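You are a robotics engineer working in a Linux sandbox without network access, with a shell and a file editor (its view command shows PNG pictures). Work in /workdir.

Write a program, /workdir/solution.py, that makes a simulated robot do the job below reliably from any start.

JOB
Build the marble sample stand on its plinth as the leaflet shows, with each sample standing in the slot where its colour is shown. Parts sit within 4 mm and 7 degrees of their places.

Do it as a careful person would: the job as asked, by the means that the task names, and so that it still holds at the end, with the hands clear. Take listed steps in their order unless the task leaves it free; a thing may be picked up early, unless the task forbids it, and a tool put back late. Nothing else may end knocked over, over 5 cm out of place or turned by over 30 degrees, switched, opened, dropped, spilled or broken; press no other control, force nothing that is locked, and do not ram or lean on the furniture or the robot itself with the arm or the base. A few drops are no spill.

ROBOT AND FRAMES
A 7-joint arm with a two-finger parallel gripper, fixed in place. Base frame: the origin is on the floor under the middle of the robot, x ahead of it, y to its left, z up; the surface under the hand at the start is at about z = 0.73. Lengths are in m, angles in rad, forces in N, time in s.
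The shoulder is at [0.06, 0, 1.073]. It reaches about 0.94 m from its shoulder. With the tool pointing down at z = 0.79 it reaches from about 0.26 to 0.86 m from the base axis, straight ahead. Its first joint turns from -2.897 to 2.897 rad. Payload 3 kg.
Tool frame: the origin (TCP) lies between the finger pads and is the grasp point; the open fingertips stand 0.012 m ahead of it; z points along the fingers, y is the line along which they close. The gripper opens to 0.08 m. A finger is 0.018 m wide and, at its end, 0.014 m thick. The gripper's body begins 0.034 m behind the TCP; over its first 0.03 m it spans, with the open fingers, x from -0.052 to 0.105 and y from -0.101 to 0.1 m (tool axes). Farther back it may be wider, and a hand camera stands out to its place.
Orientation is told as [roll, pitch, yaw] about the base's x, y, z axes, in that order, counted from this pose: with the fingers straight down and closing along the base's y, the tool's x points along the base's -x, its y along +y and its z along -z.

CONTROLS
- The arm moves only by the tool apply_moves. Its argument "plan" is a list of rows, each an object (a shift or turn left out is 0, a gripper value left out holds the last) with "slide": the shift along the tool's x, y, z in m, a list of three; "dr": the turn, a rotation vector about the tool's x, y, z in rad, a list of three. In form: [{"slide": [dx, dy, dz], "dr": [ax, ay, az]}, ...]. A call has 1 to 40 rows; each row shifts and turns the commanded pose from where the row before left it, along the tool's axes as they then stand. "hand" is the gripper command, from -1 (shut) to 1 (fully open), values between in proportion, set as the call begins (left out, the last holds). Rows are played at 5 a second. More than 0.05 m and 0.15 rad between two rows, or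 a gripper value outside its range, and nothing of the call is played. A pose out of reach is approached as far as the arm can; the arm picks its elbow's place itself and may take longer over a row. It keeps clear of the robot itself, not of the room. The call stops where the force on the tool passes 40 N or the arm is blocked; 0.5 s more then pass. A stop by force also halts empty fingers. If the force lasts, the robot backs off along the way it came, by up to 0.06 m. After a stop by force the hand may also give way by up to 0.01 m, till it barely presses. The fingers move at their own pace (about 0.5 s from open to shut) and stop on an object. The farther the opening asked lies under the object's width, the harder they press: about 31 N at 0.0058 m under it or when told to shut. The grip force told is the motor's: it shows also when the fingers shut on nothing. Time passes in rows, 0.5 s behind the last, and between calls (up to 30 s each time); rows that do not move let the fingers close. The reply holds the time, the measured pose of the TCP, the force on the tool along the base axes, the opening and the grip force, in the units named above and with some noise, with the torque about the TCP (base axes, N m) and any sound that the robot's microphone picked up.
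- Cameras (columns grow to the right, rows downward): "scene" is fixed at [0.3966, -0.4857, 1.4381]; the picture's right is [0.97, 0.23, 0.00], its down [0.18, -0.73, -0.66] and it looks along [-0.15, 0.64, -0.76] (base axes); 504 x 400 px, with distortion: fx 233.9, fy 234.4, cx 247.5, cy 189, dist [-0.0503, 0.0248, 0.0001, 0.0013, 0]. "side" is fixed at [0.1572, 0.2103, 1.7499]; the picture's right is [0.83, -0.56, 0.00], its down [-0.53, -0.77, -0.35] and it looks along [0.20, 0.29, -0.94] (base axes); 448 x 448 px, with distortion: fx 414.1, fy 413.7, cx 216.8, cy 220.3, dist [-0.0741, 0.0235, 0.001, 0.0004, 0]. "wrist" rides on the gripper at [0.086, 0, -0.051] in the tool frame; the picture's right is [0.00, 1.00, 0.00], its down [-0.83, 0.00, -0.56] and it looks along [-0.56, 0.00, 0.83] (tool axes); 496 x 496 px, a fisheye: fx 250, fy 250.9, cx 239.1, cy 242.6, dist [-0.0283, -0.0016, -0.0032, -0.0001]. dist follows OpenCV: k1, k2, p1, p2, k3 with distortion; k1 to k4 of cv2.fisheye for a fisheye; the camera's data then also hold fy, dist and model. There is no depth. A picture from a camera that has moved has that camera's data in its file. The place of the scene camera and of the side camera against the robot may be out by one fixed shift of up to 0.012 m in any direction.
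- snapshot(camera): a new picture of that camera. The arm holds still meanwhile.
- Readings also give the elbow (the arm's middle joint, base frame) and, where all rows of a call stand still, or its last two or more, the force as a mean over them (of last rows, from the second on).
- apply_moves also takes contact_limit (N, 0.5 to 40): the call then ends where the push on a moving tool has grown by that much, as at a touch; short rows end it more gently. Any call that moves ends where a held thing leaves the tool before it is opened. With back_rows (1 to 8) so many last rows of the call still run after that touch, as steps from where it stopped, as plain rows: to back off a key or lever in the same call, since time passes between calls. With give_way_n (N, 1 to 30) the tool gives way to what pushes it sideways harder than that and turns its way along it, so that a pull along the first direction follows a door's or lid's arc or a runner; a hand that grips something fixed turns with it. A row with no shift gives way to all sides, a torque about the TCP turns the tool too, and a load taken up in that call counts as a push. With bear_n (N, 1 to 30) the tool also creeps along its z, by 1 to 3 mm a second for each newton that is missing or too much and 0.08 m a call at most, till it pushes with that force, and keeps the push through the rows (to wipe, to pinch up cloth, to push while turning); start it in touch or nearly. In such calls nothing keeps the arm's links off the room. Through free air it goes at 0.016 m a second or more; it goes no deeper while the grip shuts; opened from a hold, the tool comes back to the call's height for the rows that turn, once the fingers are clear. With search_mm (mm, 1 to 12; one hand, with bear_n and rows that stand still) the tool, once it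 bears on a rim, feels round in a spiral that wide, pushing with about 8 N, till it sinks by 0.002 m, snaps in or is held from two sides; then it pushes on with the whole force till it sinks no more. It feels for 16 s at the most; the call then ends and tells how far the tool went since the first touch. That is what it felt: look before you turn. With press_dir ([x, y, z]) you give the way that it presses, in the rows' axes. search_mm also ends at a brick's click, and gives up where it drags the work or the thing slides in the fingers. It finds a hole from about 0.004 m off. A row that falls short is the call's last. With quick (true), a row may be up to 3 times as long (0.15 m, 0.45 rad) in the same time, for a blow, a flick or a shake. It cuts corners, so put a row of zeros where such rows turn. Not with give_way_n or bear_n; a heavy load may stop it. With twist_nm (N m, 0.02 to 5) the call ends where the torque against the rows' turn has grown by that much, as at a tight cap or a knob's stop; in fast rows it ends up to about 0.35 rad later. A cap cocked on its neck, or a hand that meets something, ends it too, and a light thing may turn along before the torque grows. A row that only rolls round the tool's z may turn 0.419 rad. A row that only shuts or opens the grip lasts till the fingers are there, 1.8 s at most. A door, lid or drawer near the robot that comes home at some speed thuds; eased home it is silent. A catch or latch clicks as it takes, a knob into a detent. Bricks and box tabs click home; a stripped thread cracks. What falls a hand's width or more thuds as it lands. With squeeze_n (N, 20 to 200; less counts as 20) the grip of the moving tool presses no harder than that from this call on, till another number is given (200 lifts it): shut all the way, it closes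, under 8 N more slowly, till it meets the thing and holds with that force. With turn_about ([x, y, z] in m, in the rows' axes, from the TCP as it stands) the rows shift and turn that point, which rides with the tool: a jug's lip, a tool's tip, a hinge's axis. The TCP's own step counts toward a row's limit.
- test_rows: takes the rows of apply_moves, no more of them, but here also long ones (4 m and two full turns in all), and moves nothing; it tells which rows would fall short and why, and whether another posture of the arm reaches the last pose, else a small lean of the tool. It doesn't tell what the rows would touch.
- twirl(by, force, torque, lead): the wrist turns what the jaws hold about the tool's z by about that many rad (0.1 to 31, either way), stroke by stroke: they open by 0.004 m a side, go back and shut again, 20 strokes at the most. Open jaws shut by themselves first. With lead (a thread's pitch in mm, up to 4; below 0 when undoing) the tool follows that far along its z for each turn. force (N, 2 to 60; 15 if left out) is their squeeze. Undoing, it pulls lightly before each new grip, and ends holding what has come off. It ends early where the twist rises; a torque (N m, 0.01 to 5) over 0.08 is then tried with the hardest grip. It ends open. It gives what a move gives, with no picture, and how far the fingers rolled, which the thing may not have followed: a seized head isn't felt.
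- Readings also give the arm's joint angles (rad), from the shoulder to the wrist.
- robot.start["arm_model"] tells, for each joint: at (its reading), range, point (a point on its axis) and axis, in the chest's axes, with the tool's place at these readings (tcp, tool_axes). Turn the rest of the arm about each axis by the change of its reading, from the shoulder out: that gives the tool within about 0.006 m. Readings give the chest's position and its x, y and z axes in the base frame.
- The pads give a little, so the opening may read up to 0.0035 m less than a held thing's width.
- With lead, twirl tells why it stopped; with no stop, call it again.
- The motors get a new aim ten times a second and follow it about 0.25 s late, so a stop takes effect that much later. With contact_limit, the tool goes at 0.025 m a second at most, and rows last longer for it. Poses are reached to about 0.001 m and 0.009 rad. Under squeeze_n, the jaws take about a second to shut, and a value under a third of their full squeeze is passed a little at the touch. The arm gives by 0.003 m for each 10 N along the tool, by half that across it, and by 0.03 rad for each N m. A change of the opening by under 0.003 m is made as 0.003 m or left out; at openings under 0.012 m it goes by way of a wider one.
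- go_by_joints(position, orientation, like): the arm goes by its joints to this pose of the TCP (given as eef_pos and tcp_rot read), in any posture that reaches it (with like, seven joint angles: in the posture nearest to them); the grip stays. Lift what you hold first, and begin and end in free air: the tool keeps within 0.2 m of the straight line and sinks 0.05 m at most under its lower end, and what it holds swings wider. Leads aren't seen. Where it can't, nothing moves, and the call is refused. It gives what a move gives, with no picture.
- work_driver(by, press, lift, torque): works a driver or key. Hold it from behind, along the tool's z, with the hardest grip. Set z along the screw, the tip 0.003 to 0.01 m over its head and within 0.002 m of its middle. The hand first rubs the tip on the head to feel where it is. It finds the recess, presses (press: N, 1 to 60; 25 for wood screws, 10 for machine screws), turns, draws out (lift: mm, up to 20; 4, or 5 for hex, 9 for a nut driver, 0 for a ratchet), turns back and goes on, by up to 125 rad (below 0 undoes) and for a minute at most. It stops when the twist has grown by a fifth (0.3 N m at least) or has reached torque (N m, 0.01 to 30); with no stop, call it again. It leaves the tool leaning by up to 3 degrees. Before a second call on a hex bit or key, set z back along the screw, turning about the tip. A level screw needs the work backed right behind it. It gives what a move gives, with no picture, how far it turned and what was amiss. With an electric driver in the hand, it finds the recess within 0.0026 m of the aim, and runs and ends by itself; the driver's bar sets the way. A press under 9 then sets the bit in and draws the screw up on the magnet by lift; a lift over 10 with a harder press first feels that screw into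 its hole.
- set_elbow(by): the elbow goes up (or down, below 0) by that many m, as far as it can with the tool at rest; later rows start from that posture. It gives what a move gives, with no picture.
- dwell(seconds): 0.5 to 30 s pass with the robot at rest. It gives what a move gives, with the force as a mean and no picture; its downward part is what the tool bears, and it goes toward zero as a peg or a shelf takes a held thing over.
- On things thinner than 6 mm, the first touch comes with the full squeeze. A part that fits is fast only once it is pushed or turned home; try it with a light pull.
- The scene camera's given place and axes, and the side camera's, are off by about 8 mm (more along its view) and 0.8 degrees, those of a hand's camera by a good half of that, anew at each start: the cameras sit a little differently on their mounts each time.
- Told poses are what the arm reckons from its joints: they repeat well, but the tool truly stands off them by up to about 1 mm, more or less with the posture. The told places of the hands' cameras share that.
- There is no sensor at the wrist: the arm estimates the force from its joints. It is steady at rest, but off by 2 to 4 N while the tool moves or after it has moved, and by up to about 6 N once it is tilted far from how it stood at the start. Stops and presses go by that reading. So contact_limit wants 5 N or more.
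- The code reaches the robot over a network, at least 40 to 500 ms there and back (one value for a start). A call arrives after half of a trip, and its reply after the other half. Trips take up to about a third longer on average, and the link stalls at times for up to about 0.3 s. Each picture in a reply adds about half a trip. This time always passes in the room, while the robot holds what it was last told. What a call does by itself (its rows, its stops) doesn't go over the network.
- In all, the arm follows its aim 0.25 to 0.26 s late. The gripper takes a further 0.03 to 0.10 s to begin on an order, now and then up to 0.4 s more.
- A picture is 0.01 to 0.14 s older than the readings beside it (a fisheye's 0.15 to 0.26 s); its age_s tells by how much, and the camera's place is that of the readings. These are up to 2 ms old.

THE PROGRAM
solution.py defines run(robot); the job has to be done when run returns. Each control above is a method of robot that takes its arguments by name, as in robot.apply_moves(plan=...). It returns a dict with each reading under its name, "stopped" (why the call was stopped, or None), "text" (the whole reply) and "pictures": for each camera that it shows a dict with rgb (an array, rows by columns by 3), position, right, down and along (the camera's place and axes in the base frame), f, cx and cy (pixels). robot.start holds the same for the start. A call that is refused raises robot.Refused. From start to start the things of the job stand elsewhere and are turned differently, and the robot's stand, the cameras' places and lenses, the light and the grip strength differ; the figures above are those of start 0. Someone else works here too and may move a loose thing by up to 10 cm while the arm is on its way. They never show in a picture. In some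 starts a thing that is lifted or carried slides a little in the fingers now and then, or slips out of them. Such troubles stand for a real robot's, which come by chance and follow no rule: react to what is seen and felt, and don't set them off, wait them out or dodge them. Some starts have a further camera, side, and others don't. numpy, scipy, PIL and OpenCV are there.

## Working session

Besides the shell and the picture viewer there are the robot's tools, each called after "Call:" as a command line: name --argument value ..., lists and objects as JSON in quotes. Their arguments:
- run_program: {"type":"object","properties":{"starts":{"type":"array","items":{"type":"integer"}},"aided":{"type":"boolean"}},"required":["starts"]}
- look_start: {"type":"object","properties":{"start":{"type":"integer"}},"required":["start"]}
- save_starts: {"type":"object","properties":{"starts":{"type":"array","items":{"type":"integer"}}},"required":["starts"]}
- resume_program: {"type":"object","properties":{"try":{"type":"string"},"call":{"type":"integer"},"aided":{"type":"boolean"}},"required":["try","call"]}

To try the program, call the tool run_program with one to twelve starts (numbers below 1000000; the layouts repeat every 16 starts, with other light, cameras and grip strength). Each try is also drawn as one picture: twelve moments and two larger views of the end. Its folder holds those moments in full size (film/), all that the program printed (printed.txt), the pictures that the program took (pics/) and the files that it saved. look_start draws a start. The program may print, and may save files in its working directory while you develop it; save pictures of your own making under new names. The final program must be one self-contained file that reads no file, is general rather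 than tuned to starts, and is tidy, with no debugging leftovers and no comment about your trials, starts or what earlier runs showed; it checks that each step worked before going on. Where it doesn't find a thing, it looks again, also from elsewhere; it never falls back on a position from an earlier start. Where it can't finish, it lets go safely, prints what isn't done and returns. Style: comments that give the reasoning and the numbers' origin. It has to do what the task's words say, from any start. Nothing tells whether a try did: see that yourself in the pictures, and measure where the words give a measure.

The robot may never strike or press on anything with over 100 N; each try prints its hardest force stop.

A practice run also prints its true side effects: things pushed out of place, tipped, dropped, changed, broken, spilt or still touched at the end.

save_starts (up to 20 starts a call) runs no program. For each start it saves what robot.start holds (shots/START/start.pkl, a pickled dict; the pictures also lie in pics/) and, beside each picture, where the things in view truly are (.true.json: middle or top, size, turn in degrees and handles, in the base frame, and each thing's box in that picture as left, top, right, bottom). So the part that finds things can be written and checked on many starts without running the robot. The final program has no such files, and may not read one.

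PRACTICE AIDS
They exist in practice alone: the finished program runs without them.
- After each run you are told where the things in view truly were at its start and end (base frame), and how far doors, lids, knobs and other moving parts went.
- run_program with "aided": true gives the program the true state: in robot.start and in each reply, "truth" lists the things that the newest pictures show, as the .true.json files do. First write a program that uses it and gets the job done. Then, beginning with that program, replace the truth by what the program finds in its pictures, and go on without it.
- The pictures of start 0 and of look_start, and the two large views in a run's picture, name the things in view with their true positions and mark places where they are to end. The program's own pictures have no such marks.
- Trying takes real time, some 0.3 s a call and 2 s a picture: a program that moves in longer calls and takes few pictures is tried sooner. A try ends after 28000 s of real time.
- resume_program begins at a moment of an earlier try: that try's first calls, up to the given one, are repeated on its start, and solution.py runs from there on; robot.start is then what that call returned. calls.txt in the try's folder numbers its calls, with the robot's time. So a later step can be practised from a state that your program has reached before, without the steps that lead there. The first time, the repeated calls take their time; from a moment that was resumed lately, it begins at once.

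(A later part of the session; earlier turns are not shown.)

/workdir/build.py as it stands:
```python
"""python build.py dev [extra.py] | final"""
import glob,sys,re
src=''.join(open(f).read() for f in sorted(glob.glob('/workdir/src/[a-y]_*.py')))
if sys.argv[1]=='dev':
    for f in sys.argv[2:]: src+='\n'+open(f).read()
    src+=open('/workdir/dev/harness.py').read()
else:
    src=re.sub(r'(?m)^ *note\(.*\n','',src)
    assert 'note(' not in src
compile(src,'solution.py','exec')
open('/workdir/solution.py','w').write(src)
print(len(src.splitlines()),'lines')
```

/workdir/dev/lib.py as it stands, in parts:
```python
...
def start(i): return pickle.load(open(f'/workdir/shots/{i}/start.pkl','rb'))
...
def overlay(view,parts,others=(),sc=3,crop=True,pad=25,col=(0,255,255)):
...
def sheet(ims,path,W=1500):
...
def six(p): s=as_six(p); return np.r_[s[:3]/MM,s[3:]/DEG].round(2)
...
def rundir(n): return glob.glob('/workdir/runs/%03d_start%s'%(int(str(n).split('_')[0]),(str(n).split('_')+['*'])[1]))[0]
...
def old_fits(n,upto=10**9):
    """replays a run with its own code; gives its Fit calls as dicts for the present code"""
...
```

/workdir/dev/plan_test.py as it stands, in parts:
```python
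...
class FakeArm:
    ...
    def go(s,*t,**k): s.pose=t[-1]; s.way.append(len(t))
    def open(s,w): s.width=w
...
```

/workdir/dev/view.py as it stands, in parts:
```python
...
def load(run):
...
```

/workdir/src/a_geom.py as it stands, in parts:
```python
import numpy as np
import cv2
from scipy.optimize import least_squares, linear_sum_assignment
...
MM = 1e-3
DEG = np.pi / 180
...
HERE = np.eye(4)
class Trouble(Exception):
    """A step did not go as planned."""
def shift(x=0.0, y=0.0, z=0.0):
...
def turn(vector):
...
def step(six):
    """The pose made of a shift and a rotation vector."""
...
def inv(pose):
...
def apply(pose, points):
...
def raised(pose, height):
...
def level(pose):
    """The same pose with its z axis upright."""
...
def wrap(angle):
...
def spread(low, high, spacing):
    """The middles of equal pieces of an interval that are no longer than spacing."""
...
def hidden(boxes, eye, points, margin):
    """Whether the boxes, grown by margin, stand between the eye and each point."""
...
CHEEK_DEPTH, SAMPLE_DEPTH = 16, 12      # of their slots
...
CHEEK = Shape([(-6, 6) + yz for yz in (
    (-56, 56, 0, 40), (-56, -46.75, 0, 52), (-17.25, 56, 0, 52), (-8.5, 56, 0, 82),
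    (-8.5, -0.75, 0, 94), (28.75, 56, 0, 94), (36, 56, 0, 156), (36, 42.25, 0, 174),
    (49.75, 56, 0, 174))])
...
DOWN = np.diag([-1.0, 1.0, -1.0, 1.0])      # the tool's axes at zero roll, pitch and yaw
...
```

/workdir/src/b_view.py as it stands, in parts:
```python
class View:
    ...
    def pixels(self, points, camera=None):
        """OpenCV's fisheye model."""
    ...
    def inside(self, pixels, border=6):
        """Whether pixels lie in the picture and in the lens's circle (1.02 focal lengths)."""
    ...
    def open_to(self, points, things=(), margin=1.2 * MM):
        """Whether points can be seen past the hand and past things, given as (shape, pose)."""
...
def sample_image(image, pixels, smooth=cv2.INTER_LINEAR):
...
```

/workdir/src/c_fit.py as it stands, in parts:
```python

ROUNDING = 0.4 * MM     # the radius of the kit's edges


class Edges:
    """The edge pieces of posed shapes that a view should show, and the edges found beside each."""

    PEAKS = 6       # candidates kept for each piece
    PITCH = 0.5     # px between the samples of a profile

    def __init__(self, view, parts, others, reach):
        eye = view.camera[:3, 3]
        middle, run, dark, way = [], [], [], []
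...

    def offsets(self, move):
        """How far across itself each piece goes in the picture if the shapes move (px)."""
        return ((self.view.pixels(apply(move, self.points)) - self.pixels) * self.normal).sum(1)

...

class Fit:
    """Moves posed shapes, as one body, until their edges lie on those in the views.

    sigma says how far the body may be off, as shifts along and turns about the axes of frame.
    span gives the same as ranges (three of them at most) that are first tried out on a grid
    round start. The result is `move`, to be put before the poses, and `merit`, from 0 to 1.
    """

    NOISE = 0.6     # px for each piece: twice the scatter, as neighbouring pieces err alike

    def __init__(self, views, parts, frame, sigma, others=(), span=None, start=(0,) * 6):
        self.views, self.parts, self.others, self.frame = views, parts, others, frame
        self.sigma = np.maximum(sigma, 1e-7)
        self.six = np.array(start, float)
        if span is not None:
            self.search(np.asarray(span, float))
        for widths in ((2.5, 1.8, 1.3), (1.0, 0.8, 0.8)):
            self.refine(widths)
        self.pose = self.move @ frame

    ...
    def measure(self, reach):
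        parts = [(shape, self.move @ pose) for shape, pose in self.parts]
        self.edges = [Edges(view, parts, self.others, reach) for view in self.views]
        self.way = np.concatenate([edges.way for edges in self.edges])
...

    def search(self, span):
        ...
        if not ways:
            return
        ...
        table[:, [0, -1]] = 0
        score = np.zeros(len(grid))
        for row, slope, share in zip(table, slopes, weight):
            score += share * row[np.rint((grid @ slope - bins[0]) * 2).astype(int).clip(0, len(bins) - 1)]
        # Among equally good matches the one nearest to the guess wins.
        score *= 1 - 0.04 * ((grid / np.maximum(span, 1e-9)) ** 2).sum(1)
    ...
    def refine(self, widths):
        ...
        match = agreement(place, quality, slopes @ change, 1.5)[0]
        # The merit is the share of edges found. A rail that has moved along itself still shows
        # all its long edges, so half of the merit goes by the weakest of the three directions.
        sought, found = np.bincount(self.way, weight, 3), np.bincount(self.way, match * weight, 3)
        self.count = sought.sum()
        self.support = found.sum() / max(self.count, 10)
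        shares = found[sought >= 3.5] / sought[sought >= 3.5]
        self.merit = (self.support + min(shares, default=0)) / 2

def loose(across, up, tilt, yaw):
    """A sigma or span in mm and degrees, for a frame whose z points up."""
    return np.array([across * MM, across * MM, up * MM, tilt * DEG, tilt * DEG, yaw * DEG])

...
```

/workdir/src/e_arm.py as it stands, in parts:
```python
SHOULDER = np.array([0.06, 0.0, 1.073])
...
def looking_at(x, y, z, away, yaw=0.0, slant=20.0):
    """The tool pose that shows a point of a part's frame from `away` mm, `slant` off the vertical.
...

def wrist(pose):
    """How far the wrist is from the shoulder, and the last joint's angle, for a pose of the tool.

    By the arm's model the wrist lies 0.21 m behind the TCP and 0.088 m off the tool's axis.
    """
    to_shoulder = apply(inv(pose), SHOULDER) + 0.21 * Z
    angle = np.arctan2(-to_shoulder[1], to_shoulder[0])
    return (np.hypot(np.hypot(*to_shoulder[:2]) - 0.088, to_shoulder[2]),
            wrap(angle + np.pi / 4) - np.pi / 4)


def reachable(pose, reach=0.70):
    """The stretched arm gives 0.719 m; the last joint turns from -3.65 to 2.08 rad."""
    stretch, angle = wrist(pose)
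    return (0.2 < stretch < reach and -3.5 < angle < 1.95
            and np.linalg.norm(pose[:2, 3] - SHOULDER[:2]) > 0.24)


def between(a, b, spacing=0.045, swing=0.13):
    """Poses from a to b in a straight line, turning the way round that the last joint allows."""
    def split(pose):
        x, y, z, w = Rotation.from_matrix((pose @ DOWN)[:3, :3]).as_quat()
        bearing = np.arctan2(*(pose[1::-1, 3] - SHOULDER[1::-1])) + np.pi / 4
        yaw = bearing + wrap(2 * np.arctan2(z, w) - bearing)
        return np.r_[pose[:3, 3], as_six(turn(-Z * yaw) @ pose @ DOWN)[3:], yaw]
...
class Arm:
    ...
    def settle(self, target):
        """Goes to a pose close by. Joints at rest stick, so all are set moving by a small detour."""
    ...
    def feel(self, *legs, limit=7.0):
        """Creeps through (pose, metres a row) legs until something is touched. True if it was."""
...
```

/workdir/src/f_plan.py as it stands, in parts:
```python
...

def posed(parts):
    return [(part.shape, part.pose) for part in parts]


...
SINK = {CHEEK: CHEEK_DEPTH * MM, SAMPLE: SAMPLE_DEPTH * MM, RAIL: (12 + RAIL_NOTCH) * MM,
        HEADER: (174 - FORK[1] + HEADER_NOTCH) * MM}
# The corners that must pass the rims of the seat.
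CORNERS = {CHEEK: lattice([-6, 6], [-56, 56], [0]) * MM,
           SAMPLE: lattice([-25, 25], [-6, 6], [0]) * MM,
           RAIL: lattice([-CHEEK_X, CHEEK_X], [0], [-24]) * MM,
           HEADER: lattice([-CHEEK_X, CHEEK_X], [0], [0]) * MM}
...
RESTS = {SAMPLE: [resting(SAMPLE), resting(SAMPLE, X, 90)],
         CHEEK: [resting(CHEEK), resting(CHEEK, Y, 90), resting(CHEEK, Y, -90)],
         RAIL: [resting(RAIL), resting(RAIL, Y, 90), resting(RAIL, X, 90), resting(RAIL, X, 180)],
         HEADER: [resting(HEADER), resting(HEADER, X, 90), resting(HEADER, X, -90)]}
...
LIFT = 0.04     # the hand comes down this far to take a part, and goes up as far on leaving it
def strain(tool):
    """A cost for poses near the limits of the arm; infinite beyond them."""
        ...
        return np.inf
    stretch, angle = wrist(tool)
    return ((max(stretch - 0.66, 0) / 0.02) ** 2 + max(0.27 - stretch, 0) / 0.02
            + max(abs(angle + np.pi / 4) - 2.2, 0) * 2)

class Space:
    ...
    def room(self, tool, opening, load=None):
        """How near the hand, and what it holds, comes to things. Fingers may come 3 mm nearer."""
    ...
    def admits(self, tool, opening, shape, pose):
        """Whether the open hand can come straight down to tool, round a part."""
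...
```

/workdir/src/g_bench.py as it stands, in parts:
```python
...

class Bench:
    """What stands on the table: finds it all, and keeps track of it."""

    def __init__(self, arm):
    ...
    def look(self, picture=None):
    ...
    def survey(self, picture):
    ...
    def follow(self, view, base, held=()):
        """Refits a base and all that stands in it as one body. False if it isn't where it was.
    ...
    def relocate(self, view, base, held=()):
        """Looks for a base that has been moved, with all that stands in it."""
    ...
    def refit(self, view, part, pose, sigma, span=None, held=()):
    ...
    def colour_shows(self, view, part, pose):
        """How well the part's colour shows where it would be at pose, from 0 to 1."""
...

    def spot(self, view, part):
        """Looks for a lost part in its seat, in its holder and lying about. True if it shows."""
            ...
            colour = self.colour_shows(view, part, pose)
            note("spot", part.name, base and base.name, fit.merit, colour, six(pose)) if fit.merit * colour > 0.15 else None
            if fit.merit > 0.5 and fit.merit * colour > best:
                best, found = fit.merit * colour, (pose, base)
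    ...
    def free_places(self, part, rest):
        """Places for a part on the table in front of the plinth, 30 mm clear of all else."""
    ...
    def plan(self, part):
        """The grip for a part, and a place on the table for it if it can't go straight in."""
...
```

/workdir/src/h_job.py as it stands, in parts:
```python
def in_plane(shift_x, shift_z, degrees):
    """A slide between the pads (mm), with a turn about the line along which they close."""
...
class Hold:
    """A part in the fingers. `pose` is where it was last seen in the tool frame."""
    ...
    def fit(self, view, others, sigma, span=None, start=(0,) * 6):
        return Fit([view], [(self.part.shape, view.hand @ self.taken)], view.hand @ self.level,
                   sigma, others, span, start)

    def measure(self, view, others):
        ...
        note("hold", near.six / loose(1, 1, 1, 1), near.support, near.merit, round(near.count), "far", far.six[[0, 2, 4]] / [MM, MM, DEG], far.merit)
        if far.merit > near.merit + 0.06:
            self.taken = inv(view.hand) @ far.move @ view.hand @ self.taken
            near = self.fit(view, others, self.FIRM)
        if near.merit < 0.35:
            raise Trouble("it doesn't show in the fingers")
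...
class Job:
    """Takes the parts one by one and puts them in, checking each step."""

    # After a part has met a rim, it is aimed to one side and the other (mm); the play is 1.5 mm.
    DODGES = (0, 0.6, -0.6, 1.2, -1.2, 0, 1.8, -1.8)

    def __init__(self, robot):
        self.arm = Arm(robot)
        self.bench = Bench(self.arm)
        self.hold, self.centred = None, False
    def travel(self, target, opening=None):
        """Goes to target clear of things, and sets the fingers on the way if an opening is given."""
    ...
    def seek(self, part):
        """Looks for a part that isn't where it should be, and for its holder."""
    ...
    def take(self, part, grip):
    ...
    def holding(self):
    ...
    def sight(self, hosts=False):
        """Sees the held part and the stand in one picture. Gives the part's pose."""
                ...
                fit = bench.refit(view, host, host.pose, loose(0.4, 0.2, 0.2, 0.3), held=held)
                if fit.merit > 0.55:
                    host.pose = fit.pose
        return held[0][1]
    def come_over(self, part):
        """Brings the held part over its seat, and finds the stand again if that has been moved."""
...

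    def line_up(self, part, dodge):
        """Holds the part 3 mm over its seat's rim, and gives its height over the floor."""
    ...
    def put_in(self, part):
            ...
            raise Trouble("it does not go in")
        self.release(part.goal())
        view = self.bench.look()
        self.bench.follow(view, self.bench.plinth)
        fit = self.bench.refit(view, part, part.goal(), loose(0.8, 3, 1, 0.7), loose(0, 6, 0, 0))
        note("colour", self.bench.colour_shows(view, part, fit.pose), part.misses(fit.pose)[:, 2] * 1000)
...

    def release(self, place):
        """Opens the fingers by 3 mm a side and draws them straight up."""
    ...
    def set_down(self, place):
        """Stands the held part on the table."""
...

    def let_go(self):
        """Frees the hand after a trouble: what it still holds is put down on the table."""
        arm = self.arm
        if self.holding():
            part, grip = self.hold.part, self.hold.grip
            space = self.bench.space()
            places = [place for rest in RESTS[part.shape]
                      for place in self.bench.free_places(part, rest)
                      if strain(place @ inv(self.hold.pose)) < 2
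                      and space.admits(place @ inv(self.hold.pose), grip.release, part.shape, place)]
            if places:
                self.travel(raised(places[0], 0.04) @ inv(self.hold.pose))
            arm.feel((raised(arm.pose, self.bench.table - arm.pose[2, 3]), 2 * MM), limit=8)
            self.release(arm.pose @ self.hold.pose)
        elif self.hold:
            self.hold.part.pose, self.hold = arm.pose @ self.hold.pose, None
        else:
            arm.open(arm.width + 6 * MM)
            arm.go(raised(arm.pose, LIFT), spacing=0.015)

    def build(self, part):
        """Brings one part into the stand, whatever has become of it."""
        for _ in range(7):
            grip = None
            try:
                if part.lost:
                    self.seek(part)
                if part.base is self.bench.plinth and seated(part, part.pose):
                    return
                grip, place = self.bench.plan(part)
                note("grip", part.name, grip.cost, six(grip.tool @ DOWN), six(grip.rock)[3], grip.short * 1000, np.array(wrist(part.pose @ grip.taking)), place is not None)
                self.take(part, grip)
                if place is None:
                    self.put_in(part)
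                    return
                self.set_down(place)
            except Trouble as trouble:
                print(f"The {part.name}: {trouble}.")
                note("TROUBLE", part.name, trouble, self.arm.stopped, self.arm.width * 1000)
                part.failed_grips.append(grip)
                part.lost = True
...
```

View /tmp/a.png

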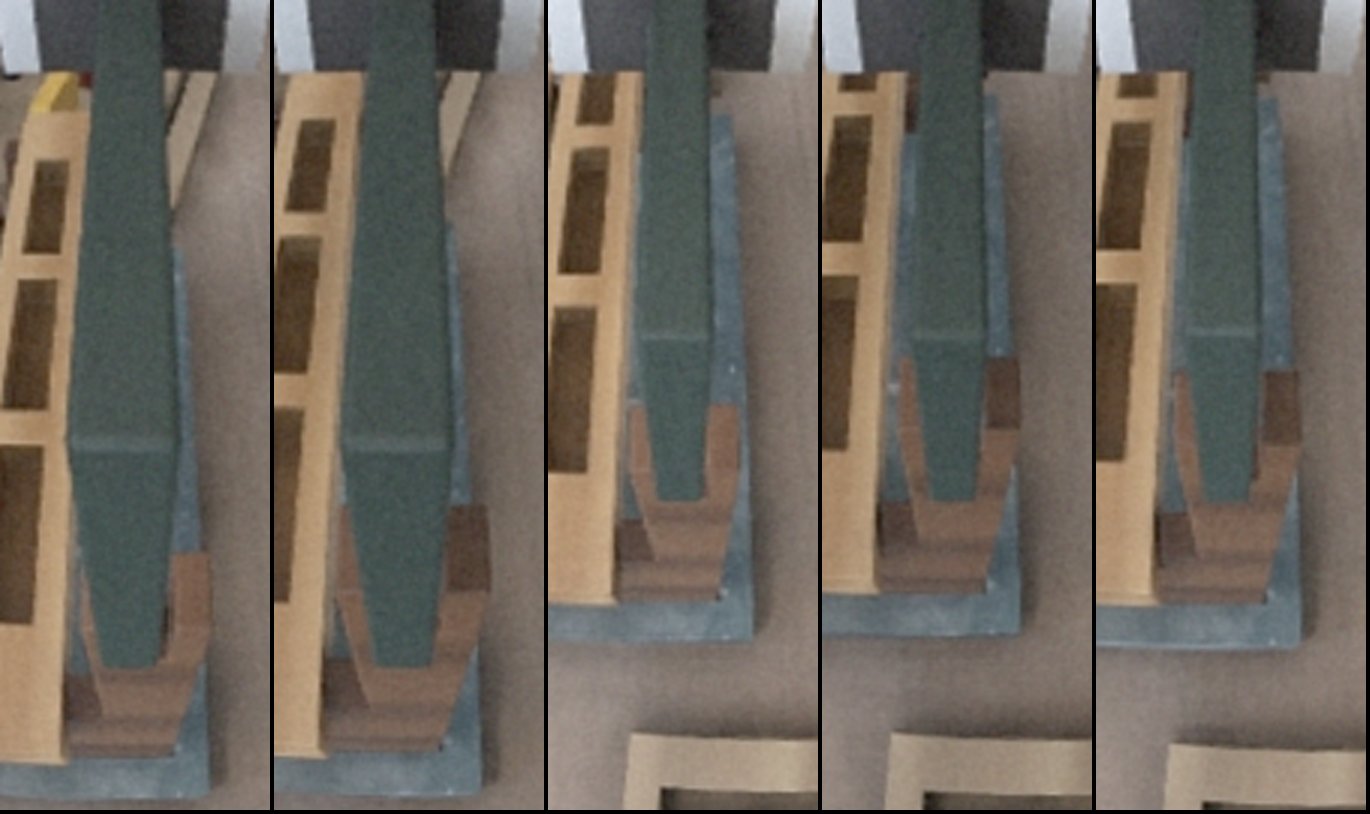

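```bash
cd /workdir && python - <<'E'
def sub(f,a,b,n=1):
    s=open(f).read(); assert s.count(a)>=1,(f,a); open(f,'w').write(s.replace(a,b) if n==0 else s.replace(a,b,n))
C='src/c_fit.py'
s=open(C).read()
a=s.index('class Edges:');b=s.index('    def offsets(self, move)')
s=s[:a]+'''def log_light(light):
    """Contrast is a ratio, so that it doesn't depend on the lamps; 0.006 stands for the grain."""
    return np.log(light.clip(0) + 0.006)


def tint_of(logs):
    return logs - logs.mean(-1, keepdims=True)


class Edges:
    """The edge pieces of posed shapes that a view should show, and the edges found beside each."""

    PEAKS = 6       # candidates kept for each piece

    def __init__(self, view, parts, others, reach, tint=None):
        eye, columns = view.camera[:3, 3], []
        for k, (shape, pose) in enumerate(parts):
            local_eye = apply(inv(pose), eye)
            toward = np.einsum("nfk,nk->nf", shape.faces, local_eye - shape.middle)
            facing = toward > 0
            keep = facing.any(1) & ~hidden(shape.solids, local_eye, shape.middle, -0.2 * MM)
            keep[keep] = view.open_to(apply(pose, shape.middle[keep]),
                                      list(parts[:k]) + list(parts[k + 1:]) + list(others))
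            # Across the rim of a slot in a top face, the slot's side is the darker one.
            out = shape.faces.sum(1)
            dark = (out - Z) * (shape.rim & (out[:, 2] > 0))[:, None]
            # Edges are rounded: an outline is where the ray grazes that, a crease is its middle.
            shares = np.where(facing.all(1, keepdims=True), 1, np.abs(toward[:, ::-1]))
            shares /= np.linalg.norm(shares, axis=1, keepdims=True)
            middle = shape.middle + ROUNDING * (np.einsum("nf,nfk->nk", shares, shape.faces) - out)
            columns.append([apply(pose, middle[keep]), np.abs(shape.run[keep]).argmax(1)]
                           + [v[keep] @ pose[:3, :3].T for v in (shape.run, dark, out)])
        middle, way, run, dark, out = map(np.concatenate, zip(*columns))
        along = view.pixels(middle + run / 2) - view.pixels(middle - run / 2)
        length = np.linalg.norm(along, axis=1)
        keep = length > 0.5
        self.view, self.points, self.way = view, middle[keep], way[keep]
        self.weight = np.minimum(length[keep] / 6, 1)
        self.pixels, along = view.pixels(self.points), along[keep]
        self.normal = np.c_[-along[:, 1], along[:, 0]] / length[keep, None]
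        sides = [np.sign(((view.pixels(self.points + v[keep] * MM) - self.pixels)
                          * self.normal).sum(1)) for v in (dark, out)]
        self.find_peaks(along, *sides, reach, tint)

    def find_peaks(self, along, dark_side, out_side, reach, tint):
        offsets = np.arange(-np.ceil(reach) - 3, np.ceil(reach) + 3.01, 0.5)
        spots = (self.pixels[:, None, None] + offsets[:, None, None] * self.normal[:, None, None]
                 + spread(-0.5, 0.5, 0.25)[:, None] * along[:, None, None])
        light = sample_image(self.view.light, spots, cv2.INTER_CUBIC).mean(2)
        logs = log_light(light)

        def at(profile, px):
            return profile[:, 6 + int(2 * px):][:, :len(offsets) - 12]

        before, here, after = (np.linalg.norm(at(light, px + 1) - at(light, px - 1), axis=2)
                               for px in (-0.5, 0, 0.5))
        place = offsets[6:-6] + 0.25 * (before - after) / np.minimum(before - 2 * here + after, -1e-9)
        jump = at(logs, 1.5) - at(logs, -1.5)
        contrast = jump.mean(2) ** 2 + 4 * (tint_of(jump) ** 2).sum(2)
        quality = (here > before) * (here >= after) * contrast / (contrast + 0.3 ** 2)
        quality *= jump.mean(2) * dark_side[:, None] <= 0
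        quality *= self.view.inside(at(spots, 0)[:, :, 0], 3)
        if tint is not None:
            # An edge of the thing itself has the thing's tint on its inner side.
            inner = np.where(out_side[:, None, None] > 0, at(logs, -3), at(logs, 3))
            quality /= 1 + (np.linalg.norm(tint_of(inner) - tint, axis=2) / TINT) ** 4
        best = np.argsort(-quality, axis=1)[:, :self.PEAKS]
        self.quality = np.take_along_axis(quality, best, 1)
        self.place = np.where(self.quality > 0, np.take_along_axis(place, best, 1), 0)

'''+s[b:]
s=s.replace("# the radius of the kit's edges\n","# the radius of the kit's edges\nTINT = 0.3              # how far shade and reflected light change a thing's tint\n")
s=s.replace("span=None, start=(0,) * 6):\n        self.views, self.parts, self.others, self.frame = views, parts, others, frame\n        self.sigma = np.maximum(sigma, 1e-7)","span=None, start=(0,) * 6, tint=None):\n        self.views, self.parts, self.others, self.frame = views, parts, others, frame\n        self.sigma, self.tint = np.maximum(sigma, 1e-7), tint")
s=s.replace("Edges(view, parts, self.others, reach) for","Edges(view, parts, self.others, reach, self.tint) for")
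a=s.index('        score = np.zeros(len(grid))');b=s.index('        # Among equally')
s=s[:a]+'''        found = np.zeros((3, len(grid)))
        for row, slope, share, way in zip(table, slopes, weight, self.way):
            bin_of = np.rint((grid @ slope - bins[0]) * 2).astype(int).clip(0, len(bins) - 1)
            found[way] += share * row[bin_of]
        score = merit_of(found, np.bincount(self.way, weight, 3))
'''+s[b:]
a=s.index('        # The merit is the share');b=s.index('\n\ndef loose')
s=s[:a]+'''        sought, found = np.bincount(self.way, weight, 3), np.bincount(self.way, match * weight, 3)
        self.count, self.support = sought.sum(), found.sum() / max(sought.sum(), 10)
        self.merit = merit_of(found, sought)
'''+s[b:]
s=s.replace('class Fit:','''def merit_of(found, sought):
    """The share of edges found. A rail that has moved along itself still shows all its long edges,
    so half of the merit goes by the weakest of a shape's three directions."""
    shares = [found[way] / sought[way] for way in range(3) if sought[way] >= 3.5]
    return (found.sum(0) / max(sought.sum(), 10) + np.min(shares or [0], 0)) / 2


class Fit:''')
open(C,'w').write(s)
J='src/h_job.py'
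sub(J,'''        return Fit([view], [(self.part.shape, view.hand @ self.taken)], view.hand @ self.level,
                   sigma, others, span, start)
''','''        shape, pose = self.part.shape, view.hand @ self.taken
        points = apply(pose, shape.core)
        points = points[view.open_to(points, others)]
        if len(points) < 4:
            raise Trouble("it is hidden in the fingers")
        tint = np.median(tint_of(log_light(sample_image(view.light, view.pixels(points)))), 0)
        return Fit([view], [(shape, pose)], view.hand @ self.level, sigma, others, span, start, tint)
''')
E
cat > dev/hold_test.py <<'E'
exec(open('/workdir/dev/lib.py').read())
# usage: hold_test.py RUN [calls] : Hold.measure from wrong priors must come to the same pose
def cases(run):
    first={}
    for f in old_fits(run):
        if f['who'][:2]==['fit','measure']: first.setdefault(f['i'],[]).append(f)
    return first
def hold_of(f,prior=None):
    A=f['args'];v=A['views'][0];sh,p=A['parts'][0]
    h=Hold.__new__(Hold);h.part=type('P',(),{'shape':sh});h.pose=h.taken=inv(v.hand)@p if prior is None else prior
    h.level=inv(v.hand)@A['frame'];h.merit=.7
    return h,v,sh,A['others']
note=lambda *a:None
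if __name__=='__main__':
    run=sys.argv[1];C=cases(run);rng=np.random.default_rng(0);ims=[]
    for i in map(int,sys.argv[2:]):
        h,v,sh,o=hold_of(C[i][-1])
        try: h.measure(v,o)
        except Trouble as t: print(i,t);continue
        ref=h.pose;out=[];ims.append(overlay(v,[(sh,v.hand@ref)],o,sc=2,pad=15))
        d0=np.abs(apply(inv(hold_of(C[i][-1])[0].pose)@ref,CORNERS[sh])-CORNERS[sh]).max(0)*1000
        for k in range(8):
            s=[1.5,4,8,8][k%4];e=in_plane(*rng.uniform(-s,s,3))
            g=hold_of(C[i][-1],h.level@step(e)@inv(h.level)@ref)[0];g.merit=h.merit
            try:
                g.measure(v,o);d=np.abs(apply(inv(ref)@g.pose,CORNERS[sh])-CORNERS[sh]).max(0)*1000
                out.append('%.1f/%.1f(%.0f)'%(d[:2].max(),d[2],g.merit*100))
            except Trouble: out.append('lost')
        print(i,C[i][-1]['shape'],'m%.2f'%h.merit,'moved',d0.round(1),' '.join(out))
    sheet(ims,'/tmp/a.png',1600)
E
time python dev/hold_test.py 12_20 26 32 63 72 79 127 135 150 171 185 251 263 310 408 660
```

```text
26 CHEEK m0.72 moved [0.1 0.4 0.4] 0.6/1.4(47) 1.5/3.0(54) 0.5/0.4(72) 1.1/3.2(41) 0.5/0.4(72) 0.3/0.3(66) 1.1/3.0(58) 1.2/3.6(40)
32 CHEEK m0.69 moved [0.2 0.4 0.2] 1.7/2.8(72) 1.8/3.0(72) 1.2/1.1(54) 2.5/3.3(72) 1.5/2.3(69) 2.1/1.4(55) 1.4/3.1(54) 2.5/3.2(73)
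63 CHEEK m0.48 moved [0.3 4.4 5.8] 0.5/1.4(46) 1.0/4.7(66) 0.4/3.8(37) 4.6/11.2(41) 1.1/2.4(53) 2.0/2.3(42) 1.4/4.6(65) 2.2/7.4(51)
72 CHEEK m0.68 moved [0.4 0.1 0.6] 0.2/1.0(61) 1.2/1.6(51) 0.5/0.9(64) 0.4/0.3(65) 0.3/0.8(69) 1.2/2.7(67) 5.0/8.3(41) lost
79 CHEEK m0.65 moved [0.2 0.1 0.3] 0.5/2.4(69) 3.4/5.6(43) 0.3/1.9(68) 1.3/3.1(68) 0.9/0.4(65) 2.3/7.7(63) 1.0/3.0(67) 5.2/10.6(42)
127 RAIL m0.75 moved [0.2 0.1 0.1] 0.5/1.2(72) 0.6/1.3(67) 0.4/0.5(74) 0.2/0.0(74) 0.2/0.6(72) 0.4/0.3(77) 0.3/0.1(76) 0.2/0.3(74)
135 RAIL m0.70 moved [0.1 0.3 0.1] 0.4/0.5(69) 2.9/3.9(45) 0.5/0.5(70) 0.4/0.4(70) 0.5/0.4(66) 0.3/0.2(70) 0.2/0.2(70) 0.2/0.2(69)
150 RAIL m0.80 moved [0.3 0.3 0.3] 0.3/0.5(80) 0.7/0.9(73) 2.3/2.4(56) 0.3/0.3(80) 0.4/0.4(80) 0.3/0.1(79) 0.3/0.2(79) 0.2/0.0(80)
171 HEADER m0.81 moved [0.2 0.5 0.7] 1.0/1.9(68) lost 7.2/7.8(73) 6.3/13.2(47) 2.4/13.2(56) 6.1/6.3(39) 7.5/20.3(62) lost
185 HEADER m0.72 moved [0.1 0.3 0.4] 3.7/22.8(60) 3.8/21.7(62) 1.6/0.3(35) 4.8/0.6(35) 0.9/0.8(67) 5.1/21.7(36) lost lost
251 HEADER m0.44 moved [1.  0.2 2.2] 1.4/1.7(55) 0.5/4.5(59) 2.2/13.9(51) 3.8/34.1(48) 1.6/0.8(66) lost 6.7/17.8(48) 5.7/8.0(54)
263 HEADER m0.65 moved [3.  0.4 2.2] 0.2/0.2(64) lost 0.8/16.4(48) 0.6/9.6(51) lost lost 0.5/3.5(51) lost
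310 SAMPLE m0.64 moved [0.2 0.8 0.5] 0.9/0.6(64) 1.6/0.6(67) 6.0/1.3(52) 1.5/0.9(70) 0.7/0.3(66) 1.4/1.4(71) 4.8/4.9(45) 1.8/0.7(70)
408 SAMPLE m0.66 moved [0.3 0.1 0.2] 0.7/1.0(69) 4.3/1.8(62) 0.6/1.4(63) 4.2/7.2(53) 0.3/0.4(60) 0.2/0.3(49) 2.1/7.5(54) 0.1/1.2(72)
660 SAMPLE m0.77 moved [0.  0.3 0.3] 0.3/0.3(77) lost lost 2.0/1.6(78) 0.2/0.4(78) 1.7/0.8(78) lost 0.3/0.3(78)
real	2m30.602s
user	2m18.792s
sys	0m2.205s
```

```bash
cd /workdir && cat > /tmp/t.py <<'E'
exec(open('/workdir/dev/lib.py').read())
L=pickle.load(open(rundir('12_20')+'/log.pkl','rb'))
print(L[-1][2]['text'][:900]); print([k for k in L[-1][2]])
m=L[0][2]['arm_model']; print({k:(v if k!='joints' else [(j['range']) for j in v]) for k,v in m.items()} if isinstance(m,dict) else m)
E
python /tmp/t.py; grep -l test_rows runs/*/calls.txt | head -3; grep -h -A1 test_rows runs/*/printed.txt runs/*/calls.txt | head -8 | cut -c1-400
```

```text
time: 1005.4
eef_pos: [0.4916, 0.009, 0.8142]
tcp_rot: [-0.003, -0.517, -0.01]
ft_force: [-0.8, -0.7, -3.7]
wrist_torque: [0.07, 0.24, 0.2]
grip_width: 0.0498
finger_force: 24.1
joint angles: [0.075, 0.367, -0.031, 2.826, 0.042, -0.567, 0.021]
elbow: [0.25, 0.0121, 1.3379]
out of reach, approached as far as the arm can: row 5 (row 5: joint 6 at its end (1 is at the shoulder); short by 0.017 m and 0.017 rad)
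joints allow a turn about the tool's z of: [2.269, -3.84]
chest position: [0.0, -0.0001, 1.073]
chest axes: [[1.0, 0.0, -0.0001], [0.0, 1.0, 0.0], [0.0001, 0.0, 1.0]]
['stopped', 'text', 'time', 'eef_pos', 'tcp_rot', 'ft_force', 'wrist_torque', 'grip_width', 'finger_force', 'joint angles', 'elbow', 'out of reach, approached as far as the arm can', "joints allow a turn about the tool's z of", 'chest position', 'chest axes', 'truth', 'pictures']
{'at': [0.7292, 0.01501, 0.01012, 2.2979, -0.00035, 0.82851, 0.73932], 'range': [[-2.86234, 2.86234], [-1.72788, 1.72788], [-2.86234, 2.86234], [0.10472, 3.03687], [-2.86234, 2.86234], [-0.57596, 3.12414], [-3.64774, 2.07694]], 'point': [[0.06, 0.0, 0.0], [0.06, 0.0, 0.0], [0.0635, 0.0032, 0.316], [0.1245, 0.0587, 0.3147], [0.3748, 0.2871, 0.116], [0.3748, 0.2871, 0.116], [0.4398, 0.3464, 0.0091]], 'axis': [[0.0, 0.0, 1.0], [-0.6663, 0.7457, 0.0], [0.0112, 0.01, 0.9999], [-0.6739, 0.7389, 0.0002], [0.5445, 0.4968, -0.6758], [-0.674, 0.7387, -0.0001], [0.0002, 0.0001, -1.0]], 'slides': [False, False, False, False, False, False, False], 'tcp': [0.4398, 0.3464, -0.0909], 'tool_axes': [[-1.0, -0.0003, -0.0002], [-0.0003, 1.0, 0.0001], [0.0002, 0.0001, -1.0]]}
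runs/007_start16/calls.txt
runs/007_start19/calls.txt
runs/007_start24/calls.txt
17 28.2 s test_rows
--
17 30.2 s test_rows
--
17 34.0 s test_rows
--
17 31.1 s test_rows
```

```bash
cd /workdir && python - <<'E'
def sub(f,a,b,n=1):
    s=open(f).read(); assert s.count(a)>=1,(f,a); open(f,'w').write(s.replace(a,b) if n==0 else s.replace(a,b,n))
E_='src/e_arm.py'
s=open(E_).read()
a=s.index('def wrist(pose)');b=s.index('def between(')
s=s[:a]+'''def wrist(pose):
    """How far the wrist is from the shoulder for a pose of the tool, and the last two joints' angles.

    By the arm's model the wrist lies 0.21 m behind the TCP and 0.088 m off the tool's axis. The
    elbow is up, 0.327 m from the shoulder and 0.393 m from the wrist, 0.21 rad off the forearm.
    """
    shoulder = apply(inv(pose), SHOULDER)
    angle = np.arctan2(shoulder[1], shoulder[0])
    out = apply(pose, np.array([0.088 * np.cos(angle), 0.088 * np.sin(angle), -0.21])) - SHOULDER
    stretch, level_out = np.linalg.norm(out), np.linalg.norm(out[:2])
    forearm = (np.arctan2(-out[2], level_out) + 0.21
               + np.arccos(np.clip((stretch ** 2 + 0.393 ** 2 - 0.327 ** 2) / 0.786 / stretch, -1, 1)))
    bend = np.arctan2(-pose[2, 2], pose[:2, 2] @ out[:2] / level_out) - forearm
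    return stretch, bend, wrap(np.pi / 4 - angle) - np.pi / 4


def reachable(pose, reach=0.70):
    """The stretched arm gives 0.719 m. The wrist bends to -0.57 and turns from -3.65 to 2.08 rad."""
    stretch, bend, angle = wrist(pose)
    return (0.2 < stretch < reach and bend > -0.5 and -3.5 < angle < 1.95
            and np.linalg.norm(pose[:2, 3] - SHOULDER[:2]) > 0.24)


'''+s[b:]
open(E_,'w').write(s)
sub('src/f_plan.py','''    stretch, angle = wrist(tool)
    return ((max(stretch - 0.66, 0) / 0.02) ** 2 + max(0.27 - stretch, 0) / 0.02
''','''    stretch, bend, angle = wrist(tool)
    return ((max(stretch - 0.66, 0) / 0.02) ** 2 + max(0.27 - stretch, 0) / 0.02 + max(-bend, 0) * 4
''')
E
cat > /tmp/t.py <<'E'
exec(open('/workdir/dev/lib.py').read())
L=pickle.load(open(rundir('12_20')+'/log.pkl','rb'))
R=[]
for n,k,r in L:
    if 'joint angles' in r:
        T=np.eye(4);T[:3,:3]=Rotation.from_euler('xyz',r['tcp_rot']).as_matrix();p=shift(*r['eef_pos'])@T@DOWN
        R.append(np.r_[wrist(p),r['joint angles'][2:]])
R=np.array(R)
print('q6 err',np.percentile(R[:,1]-R[:,6],[0,5,50,95,100]),'q7 err',np.percentile(R[:,2]-R[:,7],[0,5,50,95,100]))
print(R[np.argsort(R[:,6])[[0,5,20,60]]]); print(R[np.argsort(-np.abs(R[:,1]-R[:,6]))[:3]])
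E
python /tmp/t.py
```

```text
q6 err [-0.127 -0.083 -0.011  0.011  0.107] q7 err [-0.431 -0.29  -0.035  1.022  1.232]
[[ 0.286 -0.571 -0.01  -0.044  2.803 -0.03  -0.576  0.024]
 [ 0.29  -0.499  0.02  -0.251  2.786 -0.201 -0.513  0.222]
 [ 0.271 -0.367  0.019 -0.279  2.848 -0.197 -0.38   0.192]
 [ 0.456 -0.207 -0.257  0.38   2.178  0.707 -0.202 -0.918]]
[[ 0.563  0.025 -0.276 -0.12   1.721  0.944  0.152 -0.983]
 [ 0.563  0.025 -0.276 -0.119  1.721  0.944  0.152 -0.983]
 [ 0.558  0.057 -0.27  -0.157  1.749  0.915  0.182 -0.942]]
```

```bash
cd /workdir && python - <<'E'
def sub(f,a,b,n=1):
    s=open(f).read(); assert s.count(a)>=1,(f,a); open(f,'w').write(s.replace(a,b) if n==0 else s.replace(a,b,n))
P='src/f_plan.py'
sub(P,'''# The corners that must pass''','''# The poses, counted from its place, through which a part goes in. The first is 3 mm over the rim.
# A cheek is seen end on, which tells least where it is along its slot. So its heel goes in first,
# 2.5 mm short of the slot's end, is pushed back to that end, and then its toe is lowered.
HEEL_DOWN = shift(y=56 * MM) @ turn(-X * 3 * DEG) @ shift(y=-56 * MM)
WAYS_IN = {shape: [shift(z=sink + 3 * MM)] for shape, sink in SINK.items()}
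WAYS_IN[CHEEK] = [shift(0, y * MM, (CHEEK_DEPTH + z) * MM) @ lean for y, z, lean in (
    (-2.5, 3, HEEL_DOWN), (-2.5, -3, HEEL_DOWN), (1.5, -3, HEEL_DOWN), (1.2, -4, HERE))]
# The corners that must pass''')
J='src/h_job.py'
s=open(J).read()
a=s.index('    def line_up(');b=s.index('        self.release(part.goal())')
s=s[:a]+'''    def line_up(self, part, hover):
        """Holds the part at a pose counted from its place. Gives how much too high it ends up."""
        wanted = apply(hover, CORNERS[part.shape]) - CORNERS[part.shape]
        # The arm lands within about 0.3 mm, so a closer landing is waited for a few times only.
        for allowed in (0.4, 0.45, 0.5, 0.6, 0.75, 1.0, 1.5):
            self.arm.settle(part.goal() @ hover @ inv(self.hold.pose))
            pose = self.sight()
            if pose is not None:
                misses = part.misses(pose) - wanted
                note("off", misses.mean(0) * 1000, np.abs(misses[:, :2]).max(0) * 1000)
                if np.abs(misses[:, :2]).max() < allowed * MM:
                    return misses[:, 2].mean()
        raise Trouble("it can't be lined up with its seat")

    def lower(self, part, dodge, force):
        """One try at putting the held part in. Gives its corners' heights over the floor."""
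        arm, dodge = self.arm, shift(*np.array(dodge) * MM)
        hover, *way = [dodge @ pose for pose in WAYS_IN[part.shape]]
        too_high = self.line_up(part, hover)
        goal = part.goal()
        tool = inv(hover) @ inv(goal) @ arm.target
        # Aimed 2 mm past the floor, it is pressed home.
        for k, pose in enumerate(way + [raised(dodge, self.hold.grip.short or -2 * MM)]):
            if arm.feel((goal @ raised(pose, -too_high) @ tool, 1.2 * MM), limit=force) and k == 0:
                break
        # A part that rests on a rim by one end turns in the fingers and is hardly felt.
        pose = self.sight()
        return part.misses(arm.pose @ self.hold.pose if pose is None else pose)[:, 2]

    def put_in(self, part):
        short, stops = self.hold.grip.short, [0, 0]
        self.come_over(part)
        for attempt, dodge in enumerate(self.DODGES):
            if len(part.seats) == 2:
                dodge = [self.SIDESTEPS[n] for n in stops]
            heights = self.lower(part, dodge, 7 + attempt)
            note("down", part.name, bool(self.arm.stopped), heights * 1000, dodge, self.arm.force)
            if heights.max() < (short + 1.8 * MM if short else 3 * MM):
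                break
            # Stopped under the rim, a rail or the header has missed the cheeks with its notches.
            stops[int(heights.max() > SINK[part.shape] - 6 * MM)] += 1
            self.arm.go(raised(self.arm.pose, SINK[part.shape] + 5 * MM - heights.min()),
                        spacing=5 * MM)
        else:
            raise Trouble("it does not go in")
'''+s[b:]
s=s.replace('''    # After a part has met a rim, it is aimed to one side and the other (mm); the play is 1.5 mm.
    DODGES = (0, 0.6, -0.6, 1.2, -1.2, 0, 1.8, -1.8)
''','''    # After a part has met a rim, it is aimed to one side and the other (mm); the play is 1.5 mm.
    # A cheek or a sample doesn't tell on which side it was stopped, so x and y take turns.
    SIDESTEPS = (0, 0.7, -0.7, 1.4, -1.4, 0, 2.1, -2.1, 0)
    DODGES = ((0, 0.4), (0, 1.1), (0, -0.4), (0.7, 0.4), (-0.7, 0.4), (0, 1.8), (0, -1.1),
              (1.3, 0.4), (-1.3, 0.4))
''')
a=s.index('        view = self.bench.look()\n        self.bench.follow(view, self.bench.plinth)\n');b=s.index('    def release(')
s=s[:a]+'''        part.base, part.lost = self.bench.plinth, False
        view = self.bench.look()
        self.bench.follow(view, self.bench.plinth)
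        if not self.bench.confirm(view, part):
            raise Trouble("it has not stayed in its seat")

'''+s[b:]
a=s.index('    def let_go(');
s=s[:a]+'''    def let_go(self):
        """Frees the hand after a trouble: what it still holds is put down on the table."""
        arm = self.arm
        if self.holding():
            part, grip, to_tool = self.hold.part, self.hold.grip, inv(self.hold.pose)
            space = self.bench.space()
            for place in (place for rest in RESTS[part.shape]
                          for place in self.bench.free_places(part, rest)):
                if strain(place @ to_tool) < 2 and space.admits(place @ to_tool, grip.release,
                                                                part.shape, place):
                    with suppress(Trouble):
                        self.travel(raised(place, 0.03) @ to_tool)
                        break
            arm.feel((raised(arm.pose, self.bench.table - arm.pose[2, 3]), 2 * MM), limit=8)
            self.release(arm.pose @ self.hold.pose)
        elif self.hold:
            self.hold.part.pose, self.hold = arm.pose @ self.hold.pose, None
        elif self.bench.space().room(arm.pose, arm.width) < 10 * MM or arm.width < 6 * MM:
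            arm.open(arm.width + 6 * MM)
            arm.go(raised(arm.pose, LIFT), spacing=0.015)

    def build(self, part):
        """Brings one part into the stand, whatever has become of it."""
        for _ in range(7):
            grip = None
            try:
                if part.lost:
                    self.seek(part)
                if part.base is self.bench.plinth and part.seated(part.pose):
                    return
                grip, place = self.bench.plan(part)
                note("grip", part.name, grip.cost, six(grip.tool @ DOWN), six(grip.rock)[3], grip.short * 1000, np.array(wrist(part.pose @ grip.taking)), place is not None)
                self.take(part, grip)
                if place is None:
                    self.put_in(part)
                    return
                self.set_down(place)
            except Trouble as trouble:
                print(f"The {part.name}: {trouble}.")
                note("TROUBLE", part.name, trouble, self.arm.stopped, self.arm.width * 1000)
                part.failed_grips.append(grip)
                with suppress(Trouble):
                    self.let_go()
                part.lost = True
        raise Trouble(f"the {part.name} could not be put in")

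    def inspect(self):
        """Looks at the finished stand from the front and both sides. Gives the parts not seen in it."""
        bench, doubtful = self.bench, list(self.bench.parts)
        for spot in INSPECTION:
            pose = bench.plinth.pose @ looking_at(*spot)
            if doubtful and reachable(pose):
                self.travel(pose, 0.08)
                view = bench.look()
                if not bench.follow(view, bench.plinth):
                    bench.relocate(view, bench.plinth)
                doubtful = [part for part in doubtful if not bench.confirm(view, part)]
        return doubtful

    def do(self, picture):
        self.bench.survey(picture)
        todo = self.bench.parts
        for _ in range(3):
            for part in todo:
                self.build(part)
            todo = self.inspect()
            if not todo:
                return
            for part in todo:
                part.lost = True
        raise Trouble("not all of the parts stay in their places")


def run(robot):
    job = Job(robot)
    try:
        job.do(robot.start["pictures"]["wrist"])
        print("The stand is built, and every part was seen in its place.")
    except (Trouble, robot.Refused) as trouble:
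        with suppress(Trouble, robot.Refused):
            job.let_go()
        left = [part.name for part in job.bench.parts
                if part.lost or part.base is not job.bench.plinth]
        print(f"Stopped, since {trouble}. Not in place: {', '.join(left) or 'all of the parts'}.")
'''
open(J,'w').write(s)
sub('src/a_geom.py','import numpy as np\n','from contextlib import suppress\n\nimport numpy as np\n')
sub(P,'''

def posed(parts):''','''
    def seated(self, pose):
        """Whether it sits in its place, with some of the 4 mm allowed to spare."""
        return np.linalg.norm(self.misses(pose), axis=1).max() < 3.2 * MM


def posed(parts):''')
G='src/g_bench.py'
sub(G,'''

class Bench:''','''INSPECTION = [(0, 0, 70, 300, 0, 42), (0, 0, 70, 300, -40, 35), (0, 0, 70, 300, 40, 35),
              (0, 0, 70, 280, 0, 15)]


class Bench:''')
sub(G,'''    def spot(self, view, part):''','''    def confirm(self, view, part):
        """Whether a part shows in its seat, by its edges and its colour."""
        fit = self.refit(view, part, part.goal(), loose(0.8, 3, 1, 0.7), loose(0, 6, 0, 0))
        colour = self.colour_shows(view, part, fit.pose)
        note("confirm", part.name, fit.merit, colour, part.misses(fit.pose).mean(0) * 1000)
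        if fit.merit > 0.35 and colour > 0.1 and part.seated(fit.pose):
            part.pose = fit.pose
            return True
        return False

    def spot(self, view, part):''')
sub(G,'''            note("spot", part.name, base and base.name, fit.merit, colour, six(pose)) if fit.merit * colour > 0.15 else None
''','''            note("spot", part.name, base and base.name, fit.merit, colour, six(pose)) if fit.merit * colour > 0.3 else None
''')
sub(J,"if fit.merit > 0.55:\n                    host.pose","if fit.merit > 0.55 and fit.count > 15:\n                    host.pose")
sub(J,"if far.merit > near.merit + 0.06:","if far.merit > near.merit + 0.12:")
sub(J,"if near.merit < 0.35:","if near.merit < 0.3:")
E
python dev/plan_test.py 0 2 3 15 2>&1 | cut -c1-200 | tail -20; python build.py dev
```

```text
0 14 left(0,2,70 t30 r0 0.612) righ(0,2,70 t30 r0 0.618) fron(0,0,-8 t0 r0 0.388) back(0,0,-8 t0 r0 0.551) head(45,0,36 t15 r3 0.672) s(0,0,43 t10 r0 0.635) s(0,3,57 t25 r0 0.706) s(0,0,43 t10 r0 0.61
2 14 left(0,2,70 t30 r0 0.657) righ(0,2,70 t25 r0 0.653) fron(0,0,-8 t0 r0 0.300) back(0,0,-8 t0 r0 0.601) head(45,0,36 t0 r0 0.637) s(0,0,43 t10 r0 0.523) s(0,0,43 t10 r0 0.612) s(0,0,40 t15 r0 0.588
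3 15 left(0,2,70 t30 r0 0.652) righ(0,2,70 t30 r0 0.663) fron(0,0,-8 t0 r0 0.411) back(0,0,-8 t0 r0 0.609) head(45,0,36 t16 r6 0.686) s(0,0,43 t10 r0 0.605) s(0,0,44 t20 r0 0.669) s(0,0,40 t0 r0 0.653
15 15 left(0,2,70 t30 r0 0.545) righ(0,2,70 t25 r0 0.554) fron(0,0,-8 t0 r0 0.535) back(0,0,-8 t0 r0 0.420) head(80,0,42 t16 r6 0.712) s(0,0,43 t10 r0 0.641) s(0,0,44 t20 r0 0.704) s(0,0,40 t0 r0 0.68
1627 lines
```

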